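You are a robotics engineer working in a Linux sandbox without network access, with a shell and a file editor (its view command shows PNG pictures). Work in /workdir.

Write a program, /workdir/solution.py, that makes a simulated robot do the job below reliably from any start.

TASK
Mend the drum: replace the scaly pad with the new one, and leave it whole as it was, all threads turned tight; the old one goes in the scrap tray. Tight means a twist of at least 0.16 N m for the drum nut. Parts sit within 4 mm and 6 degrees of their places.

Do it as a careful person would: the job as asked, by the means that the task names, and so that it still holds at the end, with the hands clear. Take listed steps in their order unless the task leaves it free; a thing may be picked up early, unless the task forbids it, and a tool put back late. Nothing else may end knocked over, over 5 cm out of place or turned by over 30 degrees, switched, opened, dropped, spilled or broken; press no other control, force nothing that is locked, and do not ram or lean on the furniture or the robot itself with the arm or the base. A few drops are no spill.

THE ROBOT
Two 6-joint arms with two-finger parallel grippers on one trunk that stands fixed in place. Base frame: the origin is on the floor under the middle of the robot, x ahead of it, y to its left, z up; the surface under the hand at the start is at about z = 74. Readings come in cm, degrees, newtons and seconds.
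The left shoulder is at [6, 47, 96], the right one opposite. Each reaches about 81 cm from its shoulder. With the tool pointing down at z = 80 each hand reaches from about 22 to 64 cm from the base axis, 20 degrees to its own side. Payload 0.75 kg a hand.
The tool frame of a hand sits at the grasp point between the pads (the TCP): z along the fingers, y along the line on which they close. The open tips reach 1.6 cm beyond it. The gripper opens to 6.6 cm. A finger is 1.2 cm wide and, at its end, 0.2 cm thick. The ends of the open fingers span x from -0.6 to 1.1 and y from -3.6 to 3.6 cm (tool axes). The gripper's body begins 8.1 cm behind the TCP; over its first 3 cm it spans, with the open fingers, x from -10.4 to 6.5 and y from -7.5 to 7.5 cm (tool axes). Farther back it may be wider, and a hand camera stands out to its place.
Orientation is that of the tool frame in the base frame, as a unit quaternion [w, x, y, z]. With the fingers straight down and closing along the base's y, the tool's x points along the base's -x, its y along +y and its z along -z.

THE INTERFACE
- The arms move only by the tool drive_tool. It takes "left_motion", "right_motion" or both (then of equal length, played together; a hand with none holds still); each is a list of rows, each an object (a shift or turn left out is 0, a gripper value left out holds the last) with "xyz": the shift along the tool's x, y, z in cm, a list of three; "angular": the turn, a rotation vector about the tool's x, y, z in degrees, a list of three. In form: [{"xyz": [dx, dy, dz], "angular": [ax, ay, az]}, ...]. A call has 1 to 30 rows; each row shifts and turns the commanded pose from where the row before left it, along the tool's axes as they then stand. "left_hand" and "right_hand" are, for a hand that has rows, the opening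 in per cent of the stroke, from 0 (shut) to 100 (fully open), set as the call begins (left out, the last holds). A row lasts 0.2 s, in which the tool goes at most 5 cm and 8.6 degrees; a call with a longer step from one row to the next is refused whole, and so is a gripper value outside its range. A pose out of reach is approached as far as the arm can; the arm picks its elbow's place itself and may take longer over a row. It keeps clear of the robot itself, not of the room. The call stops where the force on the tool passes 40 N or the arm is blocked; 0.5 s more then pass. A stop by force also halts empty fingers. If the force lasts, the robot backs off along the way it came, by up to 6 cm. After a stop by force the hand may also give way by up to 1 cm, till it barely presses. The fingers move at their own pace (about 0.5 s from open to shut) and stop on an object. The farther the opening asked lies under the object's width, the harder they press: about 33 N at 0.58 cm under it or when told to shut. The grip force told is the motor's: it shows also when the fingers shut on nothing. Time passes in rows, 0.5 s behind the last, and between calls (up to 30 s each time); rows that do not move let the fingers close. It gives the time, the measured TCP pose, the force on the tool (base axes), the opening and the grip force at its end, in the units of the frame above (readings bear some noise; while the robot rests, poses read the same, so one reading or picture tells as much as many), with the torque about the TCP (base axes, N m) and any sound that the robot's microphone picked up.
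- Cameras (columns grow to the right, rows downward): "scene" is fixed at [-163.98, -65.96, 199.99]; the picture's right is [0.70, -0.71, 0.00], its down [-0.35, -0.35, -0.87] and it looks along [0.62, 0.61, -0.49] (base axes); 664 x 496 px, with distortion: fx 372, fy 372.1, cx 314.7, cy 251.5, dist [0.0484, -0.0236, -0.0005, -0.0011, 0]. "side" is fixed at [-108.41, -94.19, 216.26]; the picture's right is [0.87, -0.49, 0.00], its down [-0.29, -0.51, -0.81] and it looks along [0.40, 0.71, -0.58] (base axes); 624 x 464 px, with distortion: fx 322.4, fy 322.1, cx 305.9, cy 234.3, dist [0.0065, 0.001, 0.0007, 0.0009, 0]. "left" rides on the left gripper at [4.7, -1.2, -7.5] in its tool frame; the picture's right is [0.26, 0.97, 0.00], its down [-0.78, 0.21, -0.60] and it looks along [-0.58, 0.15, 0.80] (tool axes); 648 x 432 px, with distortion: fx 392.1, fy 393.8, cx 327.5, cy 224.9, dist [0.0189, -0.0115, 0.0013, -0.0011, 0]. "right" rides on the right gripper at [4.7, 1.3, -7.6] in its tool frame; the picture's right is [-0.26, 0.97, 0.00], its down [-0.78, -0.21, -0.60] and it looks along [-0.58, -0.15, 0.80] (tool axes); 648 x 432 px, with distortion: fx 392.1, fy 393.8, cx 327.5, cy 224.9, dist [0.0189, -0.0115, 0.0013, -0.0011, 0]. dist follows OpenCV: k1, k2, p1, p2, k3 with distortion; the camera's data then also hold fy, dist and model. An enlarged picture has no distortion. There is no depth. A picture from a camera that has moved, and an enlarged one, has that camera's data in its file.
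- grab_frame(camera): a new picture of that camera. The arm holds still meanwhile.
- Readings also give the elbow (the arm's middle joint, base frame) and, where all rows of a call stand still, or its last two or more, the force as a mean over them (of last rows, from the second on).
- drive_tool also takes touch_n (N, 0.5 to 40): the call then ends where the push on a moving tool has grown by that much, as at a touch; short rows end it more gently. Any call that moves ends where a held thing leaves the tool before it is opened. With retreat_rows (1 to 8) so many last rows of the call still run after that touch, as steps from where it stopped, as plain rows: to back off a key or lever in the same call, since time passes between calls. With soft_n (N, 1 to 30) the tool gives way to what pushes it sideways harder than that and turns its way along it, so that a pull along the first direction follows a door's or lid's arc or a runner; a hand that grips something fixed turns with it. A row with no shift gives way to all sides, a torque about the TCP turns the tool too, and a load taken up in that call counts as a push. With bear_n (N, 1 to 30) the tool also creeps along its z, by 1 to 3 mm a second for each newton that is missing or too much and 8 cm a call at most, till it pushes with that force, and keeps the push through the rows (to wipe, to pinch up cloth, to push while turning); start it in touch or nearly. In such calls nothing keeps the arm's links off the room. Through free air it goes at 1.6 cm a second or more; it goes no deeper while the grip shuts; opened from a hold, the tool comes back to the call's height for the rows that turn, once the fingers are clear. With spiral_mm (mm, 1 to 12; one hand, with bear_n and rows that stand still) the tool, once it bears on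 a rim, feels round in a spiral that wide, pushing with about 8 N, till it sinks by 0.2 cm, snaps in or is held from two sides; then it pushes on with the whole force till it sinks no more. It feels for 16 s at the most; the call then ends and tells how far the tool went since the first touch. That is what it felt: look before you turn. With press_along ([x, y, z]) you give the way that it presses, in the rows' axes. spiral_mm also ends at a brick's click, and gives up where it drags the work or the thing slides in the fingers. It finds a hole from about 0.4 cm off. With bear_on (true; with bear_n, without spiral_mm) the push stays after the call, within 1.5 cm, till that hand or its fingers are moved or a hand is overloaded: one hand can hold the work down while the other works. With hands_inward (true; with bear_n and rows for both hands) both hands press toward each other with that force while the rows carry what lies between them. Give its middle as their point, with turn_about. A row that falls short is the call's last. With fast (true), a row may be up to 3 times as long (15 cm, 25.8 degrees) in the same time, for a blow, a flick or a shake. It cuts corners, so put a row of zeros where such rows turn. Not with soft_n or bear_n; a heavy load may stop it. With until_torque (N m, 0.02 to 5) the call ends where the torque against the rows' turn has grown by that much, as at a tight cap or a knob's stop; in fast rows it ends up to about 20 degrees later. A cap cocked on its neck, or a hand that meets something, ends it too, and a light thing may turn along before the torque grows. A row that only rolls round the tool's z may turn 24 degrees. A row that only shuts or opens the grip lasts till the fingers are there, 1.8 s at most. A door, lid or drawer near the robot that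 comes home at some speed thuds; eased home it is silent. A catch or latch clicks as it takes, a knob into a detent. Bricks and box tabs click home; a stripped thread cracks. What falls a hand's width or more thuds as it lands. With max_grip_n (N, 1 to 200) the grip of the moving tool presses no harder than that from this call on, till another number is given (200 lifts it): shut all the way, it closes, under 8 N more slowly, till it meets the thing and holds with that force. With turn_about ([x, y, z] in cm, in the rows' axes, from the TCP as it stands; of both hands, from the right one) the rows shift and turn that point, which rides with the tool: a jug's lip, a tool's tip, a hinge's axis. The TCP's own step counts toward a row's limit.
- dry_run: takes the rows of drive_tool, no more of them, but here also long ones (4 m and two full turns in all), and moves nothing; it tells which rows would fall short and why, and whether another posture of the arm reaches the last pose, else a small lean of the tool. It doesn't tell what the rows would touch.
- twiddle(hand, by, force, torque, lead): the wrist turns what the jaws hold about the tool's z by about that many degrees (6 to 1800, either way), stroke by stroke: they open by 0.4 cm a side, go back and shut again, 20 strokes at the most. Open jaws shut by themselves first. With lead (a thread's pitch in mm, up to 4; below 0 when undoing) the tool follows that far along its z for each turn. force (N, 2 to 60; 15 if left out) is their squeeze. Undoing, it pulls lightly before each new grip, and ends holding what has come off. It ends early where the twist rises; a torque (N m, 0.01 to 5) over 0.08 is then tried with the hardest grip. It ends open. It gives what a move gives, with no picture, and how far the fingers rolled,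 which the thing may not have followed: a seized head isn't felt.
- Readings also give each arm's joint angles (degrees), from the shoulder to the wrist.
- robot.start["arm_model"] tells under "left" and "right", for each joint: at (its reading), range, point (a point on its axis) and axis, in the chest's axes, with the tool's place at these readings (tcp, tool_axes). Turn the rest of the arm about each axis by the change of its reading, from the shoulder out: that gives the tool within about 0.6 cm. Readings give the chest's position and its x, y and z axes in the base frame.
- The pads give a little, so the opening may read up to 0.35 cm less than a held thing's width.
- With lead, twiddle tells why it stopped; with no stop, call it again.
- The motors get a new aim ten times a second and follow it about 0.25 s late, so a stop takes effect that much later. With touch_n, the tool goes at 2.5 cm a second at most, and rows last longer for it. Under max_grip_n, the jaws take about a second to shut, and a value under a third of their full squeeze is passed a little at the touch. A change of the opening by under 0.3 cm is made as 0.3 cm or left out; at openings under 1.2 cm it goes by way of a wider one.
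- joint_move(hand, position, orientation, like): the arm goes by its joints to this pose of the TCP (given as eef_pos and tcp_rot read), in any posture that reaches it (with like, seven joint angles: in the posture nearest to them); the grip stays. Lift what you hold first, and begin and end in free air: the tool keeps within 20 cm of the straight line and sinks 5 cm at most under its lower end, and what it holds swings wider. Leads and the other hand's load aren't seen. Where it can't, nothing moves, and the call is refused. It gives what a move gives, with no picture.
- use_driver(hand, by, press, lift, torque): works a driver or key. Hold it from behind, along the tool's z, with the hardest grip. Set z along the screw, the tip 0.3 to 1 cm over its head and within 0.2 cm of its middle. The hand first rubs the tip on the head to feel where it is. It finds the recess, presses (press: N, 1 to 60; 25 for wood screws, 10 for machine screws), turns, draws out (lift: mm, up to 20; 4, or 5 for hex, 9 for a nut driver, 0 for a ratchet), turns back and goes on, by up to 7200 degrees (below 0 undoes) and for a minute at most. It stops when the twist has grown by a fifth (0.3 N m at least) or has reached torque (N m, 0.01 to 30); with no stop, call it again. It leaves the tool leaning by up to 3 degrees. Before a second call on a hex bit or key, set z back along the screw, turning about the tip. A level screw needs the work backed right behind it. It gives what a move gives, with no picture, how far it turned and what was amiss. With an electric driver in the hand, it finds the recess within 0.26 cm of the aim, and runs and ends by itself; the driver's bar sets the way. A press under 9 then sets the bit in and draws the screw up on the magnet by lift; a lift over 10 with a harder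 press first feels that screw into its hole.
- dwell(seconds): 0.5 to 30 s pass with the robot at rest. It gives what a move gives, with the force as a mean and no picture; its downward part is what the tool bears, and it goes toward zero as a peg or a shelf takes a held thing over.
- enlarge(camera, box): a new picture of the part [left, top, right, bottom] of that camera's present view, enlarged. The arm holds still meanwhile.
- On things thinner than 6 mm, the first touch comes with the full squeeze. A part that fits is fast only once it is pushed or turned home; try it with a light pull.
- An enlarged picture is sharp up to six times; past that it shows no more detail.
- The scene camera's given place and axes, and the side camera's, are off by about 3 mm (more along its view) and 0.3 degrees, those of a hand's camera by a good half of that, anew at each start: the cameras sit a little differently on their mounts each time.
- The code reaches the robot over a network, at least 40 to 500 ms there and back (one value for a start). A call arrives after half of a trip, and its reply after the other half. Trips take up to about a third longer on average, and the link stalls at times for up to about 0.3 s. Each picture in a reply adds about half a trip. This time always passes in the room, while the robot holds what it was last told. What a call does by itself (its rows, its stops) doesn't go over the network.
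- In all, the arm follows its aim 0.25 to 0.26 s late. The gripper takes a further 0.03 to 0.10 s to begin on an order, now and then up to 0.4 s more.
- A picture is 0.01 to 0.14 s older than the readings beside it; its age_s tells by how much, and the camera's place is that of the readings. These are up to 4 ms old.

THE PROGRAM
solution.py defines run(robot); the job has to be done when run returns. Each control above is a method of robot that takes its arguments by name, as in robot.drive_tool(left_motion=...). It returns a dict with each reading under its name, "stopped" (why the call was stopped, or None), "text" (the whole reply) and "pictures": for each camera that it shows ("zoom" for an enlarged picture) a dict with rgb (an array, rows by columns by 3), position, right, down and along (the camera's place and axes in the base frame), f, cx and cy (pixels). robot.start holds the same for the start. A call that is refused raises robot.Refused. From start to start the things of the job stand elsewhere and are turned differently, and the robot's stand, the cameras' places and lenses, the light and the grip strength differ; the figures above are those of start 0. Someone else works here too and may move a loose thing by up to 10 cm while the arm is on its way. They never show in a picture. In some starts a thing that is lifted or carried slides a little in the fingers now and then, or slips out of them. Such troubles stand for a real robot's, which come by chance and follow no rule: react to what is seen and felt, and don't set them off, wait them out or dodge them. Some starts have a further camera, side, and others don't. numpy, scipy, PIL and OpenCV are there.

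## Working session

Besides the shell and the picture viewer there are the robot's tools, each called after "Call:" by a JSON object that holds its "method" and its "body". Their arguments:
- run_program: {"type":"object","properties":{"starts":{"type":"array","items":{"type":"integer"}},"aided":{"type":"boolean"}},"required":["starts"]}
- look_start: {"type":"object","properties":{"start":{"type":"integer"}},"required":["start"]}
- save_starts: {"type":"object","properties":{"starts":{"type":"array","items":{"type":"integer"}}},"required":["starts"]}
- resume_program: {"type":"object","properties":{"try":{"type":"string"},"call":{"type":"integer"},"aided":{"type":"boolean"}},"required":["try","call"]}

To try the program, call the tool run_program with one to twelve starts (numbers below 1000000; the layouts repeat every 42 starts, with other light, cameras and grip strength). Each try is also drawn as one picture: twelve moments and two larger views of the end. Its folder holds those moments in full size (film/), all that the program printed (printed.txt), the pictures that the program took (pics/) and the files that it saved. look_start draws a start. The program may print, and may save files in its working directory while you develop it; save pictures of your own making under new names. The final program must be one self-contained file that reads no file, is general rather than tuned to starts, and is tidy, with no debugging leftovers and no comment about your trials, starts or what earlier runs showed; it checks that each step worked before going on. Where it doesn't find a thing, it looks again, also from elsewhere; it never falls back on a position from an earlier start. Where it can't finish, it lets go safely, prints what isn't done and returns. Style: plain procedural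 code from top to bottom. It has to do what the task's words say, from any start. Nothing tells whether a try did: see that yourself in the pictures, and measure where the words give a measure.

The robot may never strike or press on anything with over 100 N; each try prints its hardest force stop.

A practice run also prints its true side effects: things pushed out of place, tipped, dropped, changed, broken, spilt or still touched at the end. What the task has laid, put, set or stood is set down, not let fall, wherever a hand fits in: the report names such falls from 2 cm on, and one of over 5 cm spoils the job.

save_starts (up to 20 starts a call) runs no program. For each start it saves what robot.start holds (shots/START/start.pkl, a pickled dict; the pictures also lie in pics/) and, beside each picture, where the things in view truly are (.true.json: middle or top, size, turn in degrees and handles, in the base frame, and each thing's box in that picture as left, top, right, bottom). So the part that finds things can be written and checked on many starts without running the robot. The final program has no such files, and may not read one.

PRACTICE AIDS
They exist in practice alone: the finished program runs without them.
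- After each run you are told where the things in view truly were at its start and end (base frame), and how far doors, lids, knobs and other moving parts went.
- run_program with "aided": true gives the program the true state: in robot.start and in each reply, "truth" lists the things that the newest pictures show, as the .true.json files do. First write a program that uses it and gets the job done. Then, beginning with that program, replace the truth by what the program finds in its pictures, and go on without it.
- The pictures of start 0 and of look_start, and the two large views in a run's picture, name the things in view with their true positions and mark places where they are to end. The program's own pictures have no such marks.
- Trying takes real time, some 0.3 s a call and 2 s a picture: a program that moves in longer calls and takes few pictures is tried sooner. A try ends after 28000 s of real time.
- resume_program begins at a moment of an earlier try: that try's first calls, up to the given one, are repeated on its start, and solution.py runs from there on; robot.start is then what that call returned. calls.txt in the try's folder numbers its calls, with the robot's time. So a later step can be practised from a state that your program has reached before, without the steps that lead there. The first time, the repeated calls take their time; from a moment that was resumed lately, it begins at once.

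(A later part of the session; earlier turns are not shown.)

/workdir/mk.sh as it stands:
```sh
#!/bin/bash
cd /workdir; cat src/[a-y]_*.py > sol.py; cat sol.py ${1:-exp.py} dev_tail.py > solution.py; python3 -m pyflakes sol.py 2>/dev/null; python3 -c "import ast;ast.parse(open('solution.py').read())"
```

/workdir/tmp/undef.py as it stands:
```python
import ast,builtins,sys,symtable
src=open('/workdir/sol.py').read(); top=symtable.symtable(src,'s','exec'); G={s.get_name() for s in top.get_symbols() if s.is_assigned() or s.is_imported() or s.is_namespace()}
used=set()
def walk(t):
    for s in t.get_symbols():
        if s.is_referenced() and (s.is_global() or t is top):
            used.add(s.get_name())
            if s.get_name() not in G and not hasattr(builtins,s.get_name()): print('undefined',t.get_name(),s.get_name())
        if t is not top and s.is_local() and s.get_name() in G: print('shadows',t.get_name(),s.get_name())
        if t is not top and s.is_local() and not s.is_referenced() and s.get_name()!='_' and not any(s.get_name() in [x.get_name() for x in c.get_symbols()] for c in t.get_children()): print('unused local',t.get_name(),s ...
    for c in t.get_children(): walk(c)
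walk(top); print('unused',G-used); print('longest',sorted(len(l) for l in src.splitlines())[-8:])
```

Call:
{"method": "run_program", "body": {"starts": [210,211,212,213,214,215,216,217,218,219,220,221], "aided": true}}

```text
start 210: the program ran to its end; ended at 1187 s after 758 calls; force stops 0; side effects: none; picture: runs/079_start210/film.png
truly, at the start (base frame, cm): new pad middle [49.1, 24.1, 81.2], turned -151.0 degrees; end wheel middle [41.5, -6.0, 90.0], turned -90.0 degrees; thrust collar middle [41.5, -6.0, 91.9], turned -90.0 degrees; drum nut middle [41.5, -6.0, 93.1], turned -90.0 degrees; axle bush middle [41.5, -6.0, 95.0], turned -90.0 degrees; scaly pad middle [41.5, -6.0, 83.4], turned -90.0 degrees; scrap top [41.0, -32.5, 75.6], turned -90.0 degrees; drum cage middle [41.5, -6.0, 85.5], turned -90.0 degrees; drum kit board middle [37.0, -6.0, 75.5], turned -90.0 degrees; scrap tray middle [41.0, -32.5, 76.9], turned -90.0 degrees
truly, at the end (base frame, cm): new pad middle [41.6, -6.1, 83.4], turned -157.0 degrees; end wheel middle [41.6, -6.0, 90.0], turned -88.0 degrees; drum nut middle [41.5, -6.0, 93.1], turned 30.0 degrees; scaly pad middle [40.9, -32.4, 81.6], turned -88.0 degrees; scrap top [41.0, -32.5, 75.6], turned -90.0 degrees; scrap tray middle [41.0, -32.5, 76.9], turned -90.0 degrees; drum cage middle [41.5, -6.0, 85.5], turned -91.0 degrees; drum leaflet middle [70.1, -36.6, 87.3], turned -104.0 degrees
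Mishap: the end wheel slipped out of the fingers
The drum is mended.
calls 758 clock 1186.6 cpu 20

start 211: the program ran to its end; ended at 1060 s after 769 calls; force stops 0; side effects: none; picture: runs/079_start211/film.png
truly, at the start (base frame, cm): new pad middle [35.4, 11.8, 81.2], turned -90.0 degrees; end wheel middle [36.5, -6.0, 90.0], turned -90.0 degrees; thrust collar middle [36.5, -6.0, 91.9], turned -90.0 degrees; drum nut middle [36.5, -6.0, 93.1], turned -90.0 degrees; axle bush middle [36.5, -6.0, 95.0], turned -90.0 degrees; scaly pad middle [36.5, -6.0, 83.4], turned -90.0 degrees; scrap top [36.0, -32.5, 75.6], turned -90.0 degrees; drum cage middle [36.5, -6.0, 85.5], turned -90.0 degrees; scrap tray middle [36.0, -32.5, 76.9], turned -90.0 degrees; drum kit board middle [32.0, -6.0, 75.5], turned -90.0 degrees; drum leaflet middle [66.0, -37.0, 87.3], turned -74.0 degrees
truly, at the end (base frame, cm): new pad middle [36.5, -6.1, 83.4], turned -92.0 degrees; end wheel middle [36.5, -6.0, 90.0], turned -90.0 degrees; drum nut middle [36.5, -6.0, 93.1], turned -25.0 degrees; axle bush middle [36.5, -6.0, 95.0], turned -88.0 degrees; scaly pad middle [35.8, -32.9, 81.6], turned -88.0 degrees; scrap top [36.0, -32.5, 75.6], turned -90.0 degrees; scrap tray middle [36.0, -32.5, 76.9], turned -90.0 degrees; drum leaflet middle [66.0, -37.0, 87.3], turned -74.0 degrees; drum cage middle [36.5, -6.0, 85.5], turned -91.0 degrees
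The drum is mended.
calls 769 clock 1060.0 cpu 17

start 212: the program ran to its end; ended at 1065 s after 689 calls; force stops 0; side effects: none; picture: runs/079_start212/film.png
truly, at the start (base frame, cm): new pad middle [31.6, 13.1, 81.2], turned -7.0 degrees; end wheel middle [36.5, -6.0, 90.0], turned -90.0 degrees; thrust collar middle [36.5, -6.0, 91.9], turned -90.0 degrees; drum nut middle [36.5, -6.0, 93.1], turned -90.0 degrees; axle bush middle [36.5, -6.0, 95.0], turned -90.0 degrees; scaly pad middle [36.5, -6.0, 83.4], turned -90.0 degrees; scrap top [36.0, -32.5, 75.6], turned -90.0 degrees; drum cage middle [36.5, -6.0, 85.5], turned -90.0 degrees; drum kit board middle [32.0, -6.0, 75.5], turned -90.0 degrees; scrap tray middle [36.0, -32.5, 76.9], turned -90.0 degrees
truly, at the end (base frame, cm): new pad middle [36.5, -6.1, 83.4], turned -11.0 degrees; end wheel middle [36.6, -6.0, 90.0], turned -90.0 degrees; drum nut middle [36.5, -6.0, 93.1], turned -25.0 degrees; scaly pad middle [36.1, -33.1, 81.6], turned -85.0 degrees; scrap top [36.0, -32.5, 75.6], turned -90.0 degrees; scrap tray middle [36.0, -32.5, 76.9], turned -90.0 degrees; drum leaflet middle [66.0, -36.0, 87.3], turned -99.0 degrees; drum cage middle [36.5, -6.0, 85.5], turned -92.0 degrees
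The drum is mended.
calls 689 clock 1065.1 cpu 18

start 213: the program ran to its end; ended at 1128 s after 731 calls; force stops 0; side effects: none; picture: runs/079_start213/film.png
truly, at the start (base frame, cm): new pad middle [41.5, 21.0, 81.2], turned -139.0 degrees; end wheel middle [41.5, 4.0, 90.0], turned -90.0 degrees; thrust collar middle [41.5, 4.0, 91.9], turned -90.0 degrees; drum nut middle [41.5, 4.0, 93.1], turned -90.0 degrees; axle bush middle [41.5, 4.0, 95.0], turned -90.0 degrees; scaly pad middle [41.5, 4.0, 83.4], turned -90.0 degrees; scrap top [41.0, -22.5, 75.6], turned -90.0 degrees; drum cage middle [41.5, 4.0, 85.5], turned -90.0 degrees; drum kit board middle [37.0, 4.0, 75.5], turned -90.0 degrees; scrap tray middle [41.0, -22.5, 76.9], turned -90.0 degrees
truly, at the end (base frame, cm): new pad middle [41.4, 4.0, 83.4], turned -143.0 degrees; end wheel middle [41.5, 3.9, 90.0], turned -90.0 degrees; thrust collar middle [41.5, 3.9, 91.9], turned -80.0 degrees; drum nut middle [41.5, 4.0, 93.1], turned -19.0 degrees; axle bush middle [41.5, 4.0, 95.0], turned -93.0 degrees; scaly pad middle [41.8, -22.8, 81.6], turned -94.0 degrees; scrap top [41.0, -22.5, 75.6], turned -90.0 degrees; scrap tray middle [41.0, -22.5, 76.9], turned -90.0 degrees; drum cage middle [41.5, 4.0, 85.5], turned -92.0 degrees
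Mishap: the scaly pad slipped out of the fingers
The drum is mended.
calls 731 clock 1128.2 cpu 21

start 214: the program ran to its end; ended at 972 s after 686 calls; force stops 0; side effects: none; picture: runs/079_start214/film.png
truly, at the start (base frame, cm): new pad middle [39.0, 31.8, 81.2], turned 137.0 degrees; end wheel middle [36.5, 4.0, 90.0], turned -90.0 degrees; thrust collar middle [36.5, 4.0, 91.9], turned -90.0 degrees; drum nut middle [36.5, 4.0, 93.1], turned -90.0 degrees; axle bush middle [36.5, 4.0, 95.0], turned -90.0 degrees; scaly pad middle [36.5, 4.0, 83.4], turned -90.0 degrees; scrap top [36.0, -22.5, 75.6], turned -90.0 degrees; drum cage middle [36.5, 4.0, 85.5], turned -90.0 degrees; drum kit board middle [32.0, 4.0, 75.5], turned -90.0 degrees; scrap tray middle [36.0, -22.5, 76.9], turned -90.0 degrees
truly, at the end (base frame, cm): new pad middle [36.4, 3.9, 83.4], turned 139.0 degrees; end wheel middle [36.5, 3.9, 90.0], turned -87.0 degrees; thrust collar middle [36.5, 4.0, 91.9], turned -82.0 degrees; drum nut middle [36.5, 4.0, 93.1], turned 18.0 degrees; axle bush middle [36.5, 4.0, 95.0], turned -91.0 degrees; scaly pad middle [36.3, -22.5, 81.6], turned -91.0 degrees; scrap top [36.0, -22.5, 75.6], turned -90.0 degrees; scrap tray middle [36.0, -22.5, 76.9], turned -90.0 degrees; drum cage middle [36.5, 4.0, 85.5], turned -91.0 degrees; drum leaflet middle [69.5, -21.0, 87.3], turned -105.0 degrees
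The drum is mended.
calls 686 clock 972.4 cpu 18

start 215: the program ran to its end; ended at 1058 s after 735 calls; force stops 0; side effects: none; picture: runs/079_start215/film.png
truly, at the start (base frame, cm): new pad middle [37.8, 19.9, 81.2], turned -21.0 degrees; end wheel middle [36.5, -1.0, 90.0], turned -90.0 degrees; thrust collar middle [36.5, -1.0, 91.9], turned -90.0 degrees; drum nut middle [36.5, -1.0, 93.1], turned -90.0 degrees; axle bush middle [36.5, -1.0, 95.0], turned -90.0 degrees; scaly pad middle [36.5, -1.0, 83.4], turned -90.0 degrees; scrap top [36.0, -27.5, 75.6], turned -90.0 degrees; drum cage middle [36.5, -1.0, 85.5], turned -90.0 degrees; scrap tray middle [36.0, -27.5, 76.9], turned -90.0 degrees; drum kit board middle [32.0, -1.0, 75.5], turned -90.0 degrees
truly, at the end (base frame, cm): new pad middle [36.4, -1.0, 83.4], turned -22.0 degrees; end wheel middle [36.5, -1.1, 90.0], turned -89.0 degrees; scaly pad middle [35.8, -27.7, 81.6], turned -86.0 degrees; scrap top [36.0, -27.5, 75.6], turned -90.0 degrees; scrap tray middle [36.0, -27.5, 76.9], turned -90.0 degrees; drum leaflet middle [69.3, -26.5, 87.3], turned -74.0 degrees
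The drum is mended.
calls 735 clock 1058.0 cpu 19

start 216: the program ran to its end; ended at 1005 s after 710 calls; force stops 0; side effects: none; picture: runs/079_start216/film.png
truly, at the start (base frame, cm): new pad middle [44.2, 25.9, 81.2], turned 71.0 degrees; end wheel middle [36.5, -1.0, 90.0], turned -90.0 degrees; drum nut middle [36.5, -1.0, 93.1], turned -90.0 degrees; axle bush middle [36.5, -1.0, 95.0], turned -90.0 degrees; scaly pad middle [36.5, -1.0, 83.4], turned -90.0 degrees; scrap top [36.0, -27.5, 75.6], turned -90.0 degrees; drum cage middle [36.5, -1.0, 85.5], turned -90.0 degrees; drum kit board middle [32.0, -1.0, 75.5], turned -90.0 degrees; scrap tray middle [36.0, -27.5, 76.9], turned -90.0 degrees
truly, at the end (base frame, cm): new pad middle [36.5, -0.9, 83.4], turned 68.0 degrees; end wheel middle [36.6, -0.9, 90.0], turned -87.0 degrees; drum nut middle [36.5, -1.0, 93.1], turned 31.0 degrees; axle bush middle [36.5, -1.0, 95.0], turned -89.0 degrees; scaly pad middle [35.9, -27.4, 81.6], turned -88.0 degrees; scrap top [36.0, -27.5, 75.6], turned -90.0 degrees; scrap tray middle [36.0, -27.5, 76.9], turned -90.0 degrees; drum leaflet middle [66.3, -29.7, 87.3], turned -80.0 degrees
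The drum is mended.
calls 710 clock 1004.7 cpu 17

start 217: the program ran to its end; ended at 1075 s after 713 calls; force stops 0; side effects: none; picture: runs/079_start217/film.png
truly, at the start (base frame, cm): new pad middle [35.6, 22.2, 81.2], turned 77.0 degrees; end wheel middle [41.5, 4.0, 90.0], turned -90.0 degrees; scaly pad middle [41.5, 4.0, 83.4], turned -90.0 degrees; scrap top [41.0, -22.5, 75.6], turned -90.0 degrees; drum cage middle [41.5, 4.0, 85.5], turned -90.0 degrees; scrap tray middle [41.0, -22.5, 76.9], turned -90.0 degrees; drum kit board middle [37.0, 4.0, 75.5], turned -90.0 degrees
truly, at the end (base frame, cm): new pad middle [41.5, 4.1, 83.4], turned 72.0 degrees; end wheel middle [41.5, 4.0, 90.0], turned -87.0 degrees; thrust collar middle [41.5, 4.0, 91.9], turned -87.0 degrees; drum nut middle [41.5, 4.0, 93.1], turned 15.0 degrees; axle bush middle [41.5, 4.0, 95.0], turned -92.0 degrees; scaly pad middle [41.3, -22.1, 81.6], turned -89.0 degrees; scrap tray middle [41.0, -22.5, 76.9], turned -90.0 degrees; drum cage middle [41.5, 4.0, 85.5], turned -92.0 degrees
The drum is mended.
calls 713 clock 1074.4 cpu 18

start 218: the program ran to its end; ended at 1007 s after 816 calls; force stops 0; side effects: none; picture: runs/079_start218/film.png
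truly, at the start (base frame, cm): new pad middle [47.4, 37.5, 81.2], turned -123.0 degrees; end wheel middle [41.5, 4.0, 90.0], turned -90.0 degrees; thrust collar middle [41.5, 4.0, 91.9], turned -90.0 degrees; drum nut middle [41.5, 4.0, 93.1], turned -90.0 degrees; axle bush middle [41.5, 4.0, 95.0], turned -90.0 degrees; scaly pad middle [41.5, 4.0, 83.4], turned -90.0 degrees; scrap top [41.0, -22.5, 75.6], turned -90.0 degrees; drum cage middle [41.5, 4.0, 85.5], turned -90.0 degrees; drum kit board middle [37.0, 4.0, 75.5], turned -90.0 degrees; scrap tray middle [41.0, -22.5, 76.9], turned -90.0 degrees
truly, at the end (base frame, cm): new pad middle [41.4, 3.9, 83.4], turned -127.0 degrees; end wheel middle [41.5, 3.9, 90.0], turned -90.0 degrees; thrust collar middle [41.5, 4.0, 91.9], turned -90.0 degrees; drum nut middle [41.5, 4.0, 93.1], turned 129.0 degrees; axle bush middle [41.5, 4.0, 95.0], turned -91.0 degrees; scaly pad middle [40.9, -22.3, 81.6], turned -90.0 degrees; scrap top [41.0, -22.5, 75.6], turned -90.0 degrees; scrap tray middle [41.0, -22.5, 76.9], turned -90.0 degrees; drum cage middle [41.5, 4.0, 85.5], turned -93.0 degrees; drum leaflet middle [70.1, -24.3, 87.3], turned -91.0 degrees
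The drum is mended.
calls 816 clock 1007.4 cpu 18

start 219: the program ran to its end; ended at 1094 s after 743 calls; force stops 0; side effects: none; picture: runs/079_start219/film.png
truly, at the start (base frame, cm): new pad middle [41.8, 25.8, 81.2], turned -63.0 degrees; end wheel middle [36.5, -1.0, 90.0], turned -90.0 degrees; drum nut middle [36.5, -1.0, 93.1], turned -90.0 degrees; scaly pad middle [36.5, -1.0, 83.4], turned -90.0 degrees; scrap top [36.0, -27.5, 75.6], turned -90.0 degrees; drum cage middle [36.5, -1.0, 85.5], turned -90.0 degrees; drum kit board middle [32.0, -1.0, 75.5], turned -90.0 degrees; scrap tray middle [36.0, -27.5, 76.9], turned -90.0 degrees
truly, at the end (base frame, cm): new pad middle [36.5, -1.0, 83.4], turned -66.0 degrees; end wheel middle [36.5, -1.0, 90.0], turned -94.0 degrees; scaly pad middle [36.1, -27.9, 81.6], turned -91.0 degrees; scrap top [36.0, -27.5, 75.6], turned -90.0 degrees; scrap tray middle [36.0, -27.5, 76.9], turned -90.0 degrees; drum leaflet middle [66.3, -26.7, 87.3], turned -90.0 degrees
The drum is mended.
calls 743 clock 1093.5 cpu 18

start 220: the program ran to its end; ended at 1141 s after 724 calls; force stops 0; side effects: none; picture: runs/079_start220/film.png
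truly, at the start (base frame, cm): new pad middle [38.6, 21.9, 81.2], turned 40.0 degrees; end wheel middle [41.5, 4.0, 90.0], turned -90.0 degrees; drum nut middle [41.5, 4.0, 93.1], turned -90.0 degrees; scaly pad middle [41.5, 4.0, 83.4], turned -90.0 degrees; scrap top [41.0, -22.5, 75.6], turned -90.0 degrees; drum cage middle [41.5, 4.0, 85.5], turned -90.0 degrees; drum kit board middle [37.0, 4.0, 75.5], turned -90.0 degrees; scrap tray middle [41.0, -22.5, 76.9], turned -90.0 degrees
truly, at the end (base frame, cm): new pad middle [41.5, 3.9, 83.4], turned 36.0 degrees; end wheel middle [41.5, 4.0, 90.0], turned -89.0 degrees; thrust collar middle [41.5, 4.0, 91.9], turned -89.0 degrees; drum nut middle [41.5, 4.0, 93.1], turned 22.0 degrees; axle bush middle [41.5, 4.0, 95.0], turned -90.0 degrees; scaly pad middle [41.6, -22.4, 81.6], turned -90.0 degrees; scrap top [41.0, -22.5, 75.6], turned -90.0 degrees; scrap tray middle [41.0, -22.5, 76.9], turned -90.0 degrees; drum leaflet middle [65.5, -29.4, 87.3], turned -87.0 degrees; drum cage middle [41.5, 4.0, 85.5], turned -93.0 degrees
The drum is mended.
calls 724 clock 1140.8 cpu 17

start 221: the program ran to its end; ended at 1174 s after 769 calls; force stops 0; side effects: none; picture: runs/079_start221/film.png
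truly, at the start (base frame, cm): new pad middle [38.8, 20.0, 81.2], turned -168.0 degrees; end wheel middle [36.5, -1.0, 90.0], turned -90.0 degrees; thrust collar middle [36.5, -1.0, 91.9], turned -90.0 degrees; drum nut middle [36.5, -1.0, 93.1], turned -90.0 degrees; axle bush middle [36.5, -1.0, 95.0], turned -90.0 degrees; scaly pad middle [36.5, -1.0, 83.4], turned -90.0 degrees; scrap top [36.0, -27.5, 75.6], turned -90.0 degrees; drum cage middle [36.5, -1.0, 85.5], turned -90.0 degrees; drum kit board middle [32.0, -1.0, 75.5], turned -90.0 degrees; scrap tray middle [36.0, -27.5, 76.9], turned -90.0 degrees
truly, at the end (base frame, cm): new pad middle [36.4, -1.0, 83.4], turned -179.0 degrees; end wheel middle [36.5, -1.0, 90.0], turned -92.0 degrees; thrust collar middle [36.4, -1.0, 91.9], turned -104.0 degrees; drum nut middle [36.5, -1.0, 93.1], turned 26.0 degrees; axle bush middle [36.5, -1.0, 95.0], turned -89.0 degrees; scaly pad middle [36.1, -27.5, 81.6], turned -91.0 degrees; scrap top [36.0, -27.5, 75.6], turned -90.0 degrees; scrap tray middle [36.0, -27.5, 76.9], turned -90.0 degrees; drum leaflet middle [65.3, -27.1, 87.3], turned -84.0 degrees
Mishap: the thrust collar slipped out of the fingers
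The drum is mended.
calls 769 clock 1173.9 cpu 31
```

```bash
cd /workdir && cp -r src old/src_079 && ./mk.sh && wc -l sol.py && python3 tmp/undef.py | grep undefined; awk 'length>130' sol.py; sed -n 1,420p sol.py
```

```text
1963 sol.py
"""Mend the drum: take off bush, nut, collar and wheel, change the pad, and build it up again.

Lengths are in cm, angles in degrees. The arms read their joints some degrees wrong, so each
arm is first calibrated on the drum's wheel, and every part is measured by a hand camera right
before it is gripped or put in place.
"""
from types import SimpleNamespace

import cv2
import numpy as np
from scipy.ndimage import gaussian_filter1d
from scipy.optimize import least_squares
from scipy.spatial.transform import Rotation

UP = np.array([0., 0., 1.])
UPRIGHT = np.eye(3)
UPTURNED = np.diag([1., -1., -1.])
TABLE = 74.0
BOARD = TABLE + 1.2
CAGE_TOP = TABLE + 13.2
PIN_TOP = TABLE + 21.6
CARRY = TABLE + 28
PAD_CARRY = PIN_TOP + 4.5
STAND = (17.5, TABLE + 15.5)
STROKE = 6.6
EMPTY = .08
PITCH = 10
PINCH = np.array([.25, 0, 1.2])
TOUCH = 2.2
THREAD = .125
NUT_RUN = .8
TIGHT = .17

# Parts as stacks of cylinders (radius, from, to), measured from their foot. "rings" are further edges
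# (x, y, radius, height), "face" is the round face to search for (radius, height), "tint" is ln(red/green),
# ln(blue/green), and "likeness" is how well a thing must match to be taken for the part. "seat" is the
# foot's height on the drum. The fingers hold a part at the height "pinch", where it reads "width". Its hole
# narrows at the height "mouth", and finds the axle from "catch" off. A pad on the cage bears "squeeze" (N).
HOLES = [(2.6 * np.cos(a), 2.6 * np.sin(a), .79, 1.2) for a in np.radians(np.arange(0, 360, 60))]
WHEEL = SimpleNamespace(
    name='end wheel', solids=[(6.8, .8, 1.2), (1.2, 1.2, 2.8)],
    rings=HOLES + [(0, 0, 1.2, 2.8), (0, 0, 3.7, 0), (0, 0, 3.97, 0)] + [(x, y, radius, .8) for x, y, radius, _ in HOLES],
    face=(6.8, 1.2), bore=3.5, tint=(-.14, .08),
    seat=TABLE + 14.6, width=2.25, pinch=2.1, mouth=.8, catch=.3)
COLLAR = SimpleNamespace(
    name='thrust collar', solids=[(1.1, 0, 1.)], rings=[(0, 0, radius, z) for z in (1., 0) for radius in (1.1, .55)],
    face=(1.1, 1.), bore=.5, tint=(.85, -.36), likeness=.6,
    seat=TABLE + 17.4, width=2.05, pinch=.75, mouth=0, catch=.25)
NUT = SimpleNamespace(
    name='drum nut', solids=[(.8, 0, .3), (1.47, .3, 1.4)],
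    rings=[(0, 0, 1.47, 1.4), (0, 0, .43, 1.4), (0, 0, 1.47, .3), (0, 0, .8, 0), (0, 0, .43, 0)],
    face=(1.47, 1.4), bore=.45, tint=(.25, -.87), likeness=.4,
    seat=TABLE + 18.4, width=2.78, pinch=.85, mouth=0, catch=.17)
BUSH = SimpleNamespace(
    name='axle bush', solids=[(.85, 0, 1.73)], rings=[(0, 0, .85, 1.73), (0, 0, .85, 0)],
    face=(.85, 1.73), bore=0, tint=(.03, -.08), likeness=.69,
    seat=TABLE + 20.05, width=1.6, pinch=1., mouth=0, catch=.14)
PAD = SimpleNamespace(
    name='new pad', solids=[(6.2, .2, 11.8)], rings=[(0, 0, 6.2, 11.8), (0, 0, 4.27, 11.8)],
    face=(6.2, 11.8), bore=4.4, tint=(-.42, .18),
    seat=TABLE + 3.4, width=1.9, squeeze=4)
OLD_PAD = SimpleNamespace(**dict(vars(PAD), name='scaly pad', tint=(.1, -.28), squeeze=10))
ORDER = [WHEEL, COLLAR, NUT, BUSH]
TRAY_TINT = (.97, -.13)
TABLE_TINT = (-.07, -.02)

# Half the sizes of the scrap tray and of the kit's board, and the board's middle as seen from the axle.
TRAY_HALF, BOARD_HALF, BOARD_MIDDLE = (9, 9.5), (16, 38), (-4.5, 0)

# How far a part may be from where it is expected: three shifts and three turns, as fit() takes them.
UNKNOWN = (3, 3, 2, 5, 5, 10)
ON_TABLE = (1, 1, .3, 1, 1, 10)
ON_DRUM = (1, 1, .5, 2, 2, 10)
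IN_HAND = (.3, .08, .2, .15, .15, 10)
ON_AXLE = (.05, .08, .3, .3, .3, 10)
FALLEN = (1, 1, .6, 3, 3, 10)
COCKED = (4, 4, 4, 20, 20, 10)

# The order in which places round about an aim are tried.
ROUND_ABOUT = np.array([(x, y, 0) for x, y in (
    (0, 0), (1, 0), (-1, 0), (0, 1), (0, -1), (0, 0), (2, 0), (-2, 0), (1.4, 1.2), (-1.4, -1.2),
    (1.4, -1.2), (-1.4, 1.2), (0, 2), (0, -2), (3, 0), (-3, 0))])

# Shares of a fitted outline that must lie on edges.
FAIR, GOOD = .55, .8

# The camera's place and the edges of the open fingers (outer edge, tip, inner edge) on the right hand.
MOUNT = np.array([4.7, 1.25, -7.55])
FINGERS = np.array([[[1.081, -4.433, 0], [.885, -3.267, 1.551], [-.138, -3.267, 1.551], [-1.381, -3.741, -1]],
                    [[1.137, 4.249, 0], [.919, 3.289, 1.552], [-.127, 3.278, 1.551], [-1.478, 3.692, -1]]])

# Points on the outside of a hand, in its tool frame: on its rail, camera, motor and wrist, and on a shut finger.
BODY = np.array([(x, side * y, z) for side in (-1, 1) for x, y, z in (
    (2, 7.5, -8), (-2, 7.5, -8), (6.5, 3, -7), (-6, 4, -9.5), (-10.4, 4, -9.5), (-10.4, 0, -9.5), (4, 3, -14), (0, 4, -14))])
FINGER = ((-.2, .2, 1.55), (.9, .2, 1.55), (-.8, .7, .3), (1.1, .7, .3), (-1.4, 1.2, -1), (1.2, 1.2, -1), (-2.7, 2.3, -3.5),
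          (1.5, 2.3, -3.5))

# How far each joint trails its command, held back by friction.
SLACK = np.array([.3, .7, .5, .15, .05, .3])
JOINTS = [0, 1, 3, 4, 5, 6]

link = SimpleNamespace(robot=None, now=None, heard='')


class Trouble(Exception):
    """A step did not work."""


class OutOfReach(Trouble):
    """The arm fell short of a pose without meeting anything."""


class Astray(Trouble):
    """A part is out of sight, or lies where it can't be gripped."""


# ---------------------------------------------------------------- kinematics

def turn(vector):
    return cv2.Rodrigues(np.radians(np.asarray(vector, float)))[0]


def turn_vector(matrix):
    return Rotation.from_matrix(matrix).as_rotvec(degrees=True)


def heading(angle):
    return np.array([np.cos(np.radians(angle)), np.sin(np.radians(angle)), 0])


def at_height(point, z):
    return np.array([point[0], point[1], z], float)


def new_arm(name, start):
    model = start['arm_model'][name]
    chest = np.array(start['chest position'], float)
    axes = np.array(model['axis'], float)[JOINTS]
    points = np.array(model['point'], float)[JOINTS] + chest
    return SimpleNamespace(
        name=name, side=1 if name == 'left' else -1, at=np.array(model['at'], float)[JOINTS],
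        limits=np.array(model['range'], float)[JOINTS], axes=axes / np.linalg.norm(axes, axis=1)[:, None],
        points=points, shoulder=points[1], tcp=np.array(model['tcp']) + chest,
        frame=Rotation.from_matrix(np.array(model['tool_axes']).T).as_matrix(),
        offset=np.zeros(6), lag=np.zeros(6), sightings=[], drum=None, holds=None)


def forward(arm, q):
    """Tool position, tool axes and Jacobian (per degree) at the joint angles q."""
    rot, shift, axes, points = np.eye(3), np.zeros(3), [], []
    for axis, point, angle in zip(arm.axes, arm.points, q - arm.at):
        axes.append(rot @ axis)
        points.append(rot @ point + shift)
        step = turn(axis * angle)
        shift = shift + rot @ (point - step @ point)
        rot = rot @ step
    p = rot @ arm.tcp + shift
    return p, rot @ arm.frame, np.vstack([np.radians(np.cross(axes, p - np.array(points)).T), np.array(axes).T])


def read_pose(arm):
    w, x, y, z = link.now[arm.name + '_tcp_rot']
    return np.array(link.now[arm.name + '_eef_pos'], float), Rotation.from_quat([x, y, z, w]).as_matrix()


def joints(arm):
    """The joint readings, refined by the more finely given tool position."""
    q = np.array(link.now[arm.name + '_joint angles'], float)[JOINTS]
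    p, rot = read_pose(arm)
    p0, rot0, jacobian = forward(arm, q)
    weight = np.array([100, 100, 100, 24, 24, 24.])
    miss = np.r_[p - p0, turn_vector(rot @ rot0.T)]
    return q + np.linalg.lstsq(np.vstack([jacobian * weight[:, None], 28 * np.eye(6)]),
                               np.r_[miss * weight, np.zeros(6)], rcond=None)[0]


def pose(arm):
    """Where the tool truly is, as far as the calibration tells."""
    return forward(arm, joints(arm) + arm.offset)[:2]


def held_foot(arm):
    p, rot = pose(arm)
    return p + rot @ arm.holds.p


def inverse(arm, p, rot, q):
    """Joint readings, near q, at which the tool truly has the given pose."""
    for _ in range(60):
        p0, rot0, jacobian = forward(arm, q + arm.offset)
        miss = np.r_[p - p0, turn_vector(rot @ rot0.T)]
        if np.abs(miss).max() < 1e-3:
            break
        step = np.linalg.solve(jacobian.T @ jacobian + 1e-5 * np.eye(6), jacobian.T @ miss)
        q = np.clip(q + step * min(1, 15 / np.abs(step).max()), arm.limits[:, 0] + 3, arm.limits[:, 1] - 3)
    return q


def bearing(arm, point):
    return np.degrees(np.arctan2(point[1] - arm.shoulder[1], point[0] - arm.shoulder[0]))


def pointing(yaw, pitch):
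    """Tool axes for fingers that point down, raised by pitch toward the direction yaw."""
    return turn([0, 0, yaw]) @ turn([0, -pitch, 0]) @ np.diag([-1., 1., -1.])


def stretch(arm, p, rot):
    """Distance from the shoulder to the wrist."""
    return np.linalg.norm(p - 20 * rot[:, 2] - arm.shoulder)


# ---------------------------------------------------------------- motion

def drive(arm, rows, opening=None, **options):
    """Play the rows. False if the arm was stopped or fell short."""
    if opening is not None:
        options[arm.name + '_hand'] = float(np.clip(100 * opening / STROKE, 0, 100))
    for first in range(0, len(rows), 30):
        try:
            link.now = link.robot.drive_tool(**{arm.name + '_motion': rows[first:first + 30]}, **options)
        except link.robot.Refused as refusal:
            raise Trouble('a move was refused: %s' % refusal)
        text, stopped = link.now['text'], link.now['stopped']
        link.heard += ''.join(line for line in text.splitlines() if line.startswith('heard'))
        if stopped:
            arm.lag = np.zeros(6)
        if arm.holds and link.now[arm.name + '_opening'] < arm.holds.least:
            part = arm.holds.part
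            part.place, part.axes, part.fallen, arm.holds = at_height(held_foot(arm), BOARD), UPRIGHT, True, None
            raise Trouble('the %s slipped out of the fingers' % part.name)
        if arm.holds and 'left the tool' in (stopped or ''):
            raise Trouble('the %s came loose in the fingers' % arm.holds.part.name)
        if stopped or 'out of reach' in text:
            return False
    return True


def rows_between(arm, q0, q1, step):
    """Rows that lead on a straight line from the pose at q0 to the pose at q1."""
    (p0, rot, _), (p1, rot1, _) = forward(arm, q0), forward(arm, q1)
    twist = turn_vector(rot.T @ rot1)
    count = int(max(1, np.ceil(np.linalg.norm(p1 - p0) / step), np.ceil(np.linalg.norm(twist) / min(8.4, 5 * step))))
    rows = []
    for _ in range(count):
        rows.append({'xyz': (rot.T @ (p1 - p0) / count).tolist(), 'angular': (twist / count).tolist()})
        rot = rot @ turn(twist / count)
    return rows


def path(arm, q, p, rot, step):
    """Joint readings along the straight way from the pose at q to the given pose."""
    p0, rot0, _ = forward(arm, q + arm.offset)
    twist = turn_vector(rot @ rot0.T)
    count = int(max(1, np.ceil(np.linalg.norm(p - p0) / step), np.ceil(np.linalg.norm(twist) / 7)))
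    way = [q]
    for share in np.arange(1, count + 1) / count:
        way.append(inverse(arm, p0 + share * (p - p0), turn(share * twist) @ rot0, way[-1]))
    return way[1:]


def can_go(arm, poses):
    """Whether the arm gets through these poses within its joints' ranges and with its wrist bent."""
    if not all(24 < stretch(arm, p, rot) < 57.5 for p, rot in poses):
        return False
    q = joints(arm)
    for p, rot in poses:
        way = np.array(path(arm, q, p, rot, 3.))
        if (way < arm.limits[:, 0] + 6).any() or (way > arm.limits[:, 1] - 6).any() or way[:, 4].min() < 8:
            return False
        q = way[-1]
    return True


def travel(arm, p, rot, step=3., **options):
    """One straight move, with the joints' lag allowed for; it ends within some millimetres."""
    q, rows = joints(arm), []
    for after in path(arm, q, p, rot, step):
        lag = np.clip(arm.lag + 6 * (after - q), -SLACK, SLACK)
        rows += rows_between(arm, q + arm.lag, after + lag, 1.6 * step)
        q, arm.lag = after, lag
    return drive(arm, rows, **options)


def nudge(arm, change, first=np.zeros(6)):
    """Change the joints' commands a little, the part "first" ahead of the rest, and keep track of their lag."""
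    q = joints(arm)
    rows = rows_between(arm, q, q + first, 1.6) if np.abs(first).max() > .25 else []
    rows += rows_between(arm, q + first * bool(rows), q + change, .6)
    done = drive(arm, rows + [{}])
    moved = joints(arm) - q
    if done:
        arm.lag = np.where(np.abs(moved) > .15, SLACK * np.sign(moved), np.clip(arm.lag + change - moved, -SLACK, SLACK))
    return done, moved


def settle(arm, p, rot, across, along, tries, limit=np.inf):
    """Bring the tool to a nearby pose, moving as few joints as will do, while its load stays under limit."""
    weight = np.array([50, 50, 20, 1.7, 1.7, 1.7])
    for _ in range(tries):
        p0, rot0, jacobian = forward(arm, joints(arm) + arm.offset)
        miss = np.r_[p - p0, turn_vector(rot @ rot0.T)]
        if np.hypot(*miss[:2]) < across and abs(miss[2]) < along and np.linalg.norm(miss[3:]) < 1.3:
            return
        best = np.inf
        for choice in np.ndindex(2, 2, 2, 2):
            used = np.flatnonzero(choice[:3] + (1, 1) + choice[3:])
            system = np.vstack([jacobian[:, used] * weight[:, None], .3 * np.eye(len(used))])
            wish = np.r_[miss * weight, np.zeros(len(used))]
            x = np.linalg.lstsq(system, wish, rcond=None)[0]
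            cost = ((system @ x - wish) ** 2).sum() + .7 * len(used)
            if cost < best:
                best, need = cost, np.zeros(6)
                need[used] = x
        take_up = np.where(need != 0, .9 * SLACK * np.sign(need) - arm.lag, -.3 * arm.lag)
        done, moved = nudge(arm, .9 * need + take_up, take_up)
        if not done or load(arm) > limit:
            return
        stuck = (np.abs(need) > .1) & (np.abs(moved) < .1)
        arm.lag -= stuck * np.sign(need) * SLACK * .25


def grip(arm, opening, force=200):
    drive(arm, [{}] * 3, opening, max_grip_n=force)
    return link.now[arm.name + '_opening']


def load(arm):
    """The torque (N m) with which the shoulder's lifting joint is pushed up."""
    column = forward(arm, joints(arm))[2][:, 1]
    wrench = np.r_[np.degrees(link.now[arm.name + '_ft_force']) / 100, link.now[arm.name + '_wrist_torque']]
    return column @ wrench * np.sign(column[2])


def heave(arm, angle):
    """Raise (or lower) the arm by its lifting joint alone, which keeps the tool from straying sideways."""
    change = np.zeros(6)
    change[1] = angle * np.sign(forward(arm, joints(arm))[2][2, 1])
    return nudge(arm, change)[0]


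def dive(arm, depth, limit=TOUCH):
    """Sink in small steps. True if the tool got that deep, False if it met something before."""
    bottom = pose(arm)[0][2] - depth
    for _ in range(30):
        if not heave(arm, -.3) or load(arm) > limit:
            break
        if pose(arm)[0][2] < bottom:
            return True
    return False


def ease(arm, rise=0.):
    """Take the pressure off whatever the tool bears on, and rise by so much."""
    top = pose(arm)[0][2] + rise
    for _ in range(20):
        if load(arm) < .3 * TOUCH and (not rise or pose(arm)[0][2] > top):
            break
        heave(arm, .5)


def reach(arm, p, rot, step=3., **options):
    """Travel to a pose; it is trouble if the arm doesn't get there."""
    for _ in range(2):
        travel(arm, p, rot, step, **options)
        there, axes = pose(arm)
        if np.linalg.norm(there - p) < 1.6 and np.linalg.norm(turn_vector(axes @ rot.T)) < 7:
            return
        if link.now['stopped']:
            raise Trouble('the %s arm was stopped on its way to %s' % (arm.name, np.round(p)))
    raise OutOfReach('the %s arm could not get to %s' % (arm.name, np.round(p)))


def go_over(arm, p, rot, **options):
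    """Go to a pose by way of a height that clears the drum."""
    here, axes = pose(arm)
    far = np.linalg.norm((p - here)[:2]) > 12
    height = max(CARRY if far else min(here[2], p[2]), p[2] if p[2] < CARRY else CARRY)
    if here[2] < height - 1.5:
        reach(arm, at_height(here, height), axes)
    if p[2] < height - 1.5:
        reach(arm, at_height(p, height), rot)
    reach(arm, p, rot, **options)


def rest(arm):
    yaw = -20 * arm.side
    go_over(arm, at_height(arm.shoulder + 32 * heading(yaw), TABLE + 36), pointing(yaw, 0), opening=STROKE)


# ---------------------------------------------------------------- pictures

def camera_axes(picture):
    return Rotation.from_matrix(np.stack([picture['right'], picture['down'], picture['along']], 1)).as_matrix()


def project(view, points):
    local = (points - view.eye) @ view.axes
    depth = np.maximum(local[..., 2], .5)
    x, y = local[..., 0] / depth, local[..., 1] / depth
    k1, k2, p1, p2, k3 = view.dist
    r2 = np.minimum(x * x + y * y, 1.5)
    gain = 1 + r2 * (k1 + r2 * (k2 + r2 * k3))
    x, y = x * gain + 2 * p1 * x * y + p2 * (r2 + 2 * x * x), y * gain + p1 * (r2 + 2 * y * y) + 2 * p2 * x * y
    return np.stack([x, y], -1) * view.focal + view.centre


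def new_view(picture, eye, axes):
    image = 16 * np.sqrt(picture['rgb'].astype(np.float32))
    slope = np.linalg.norm(cv2.Sobel(cv2.GaussianBlur(image, (0, 0), 1.), cv2.CV_32F, 1, 0) / 8, axis=2)
    covered = np.ones(image.shape[:2], np.uint8)
    covered[3:-3, 3:-3] = 0
    return SimpleNamespace(image=image, grain=max(.5, float(np.median(slope))), covered=covered, eye=eye, axes=axes,
                           focal=np.array([picture['f'], picture.get('fy', picture['f'])]),
                           centre=np.array([picture['cx'], picture['cy']]), dist=picture.get('dist', np.zeros(5)))


def cover(view, points, margin):
    """Mark the part of the picture that lies behind a convex body."""
    hull = cv2.convexHull(np.clip(project(view, points), -5000, 5000).astype(np.int32))
```

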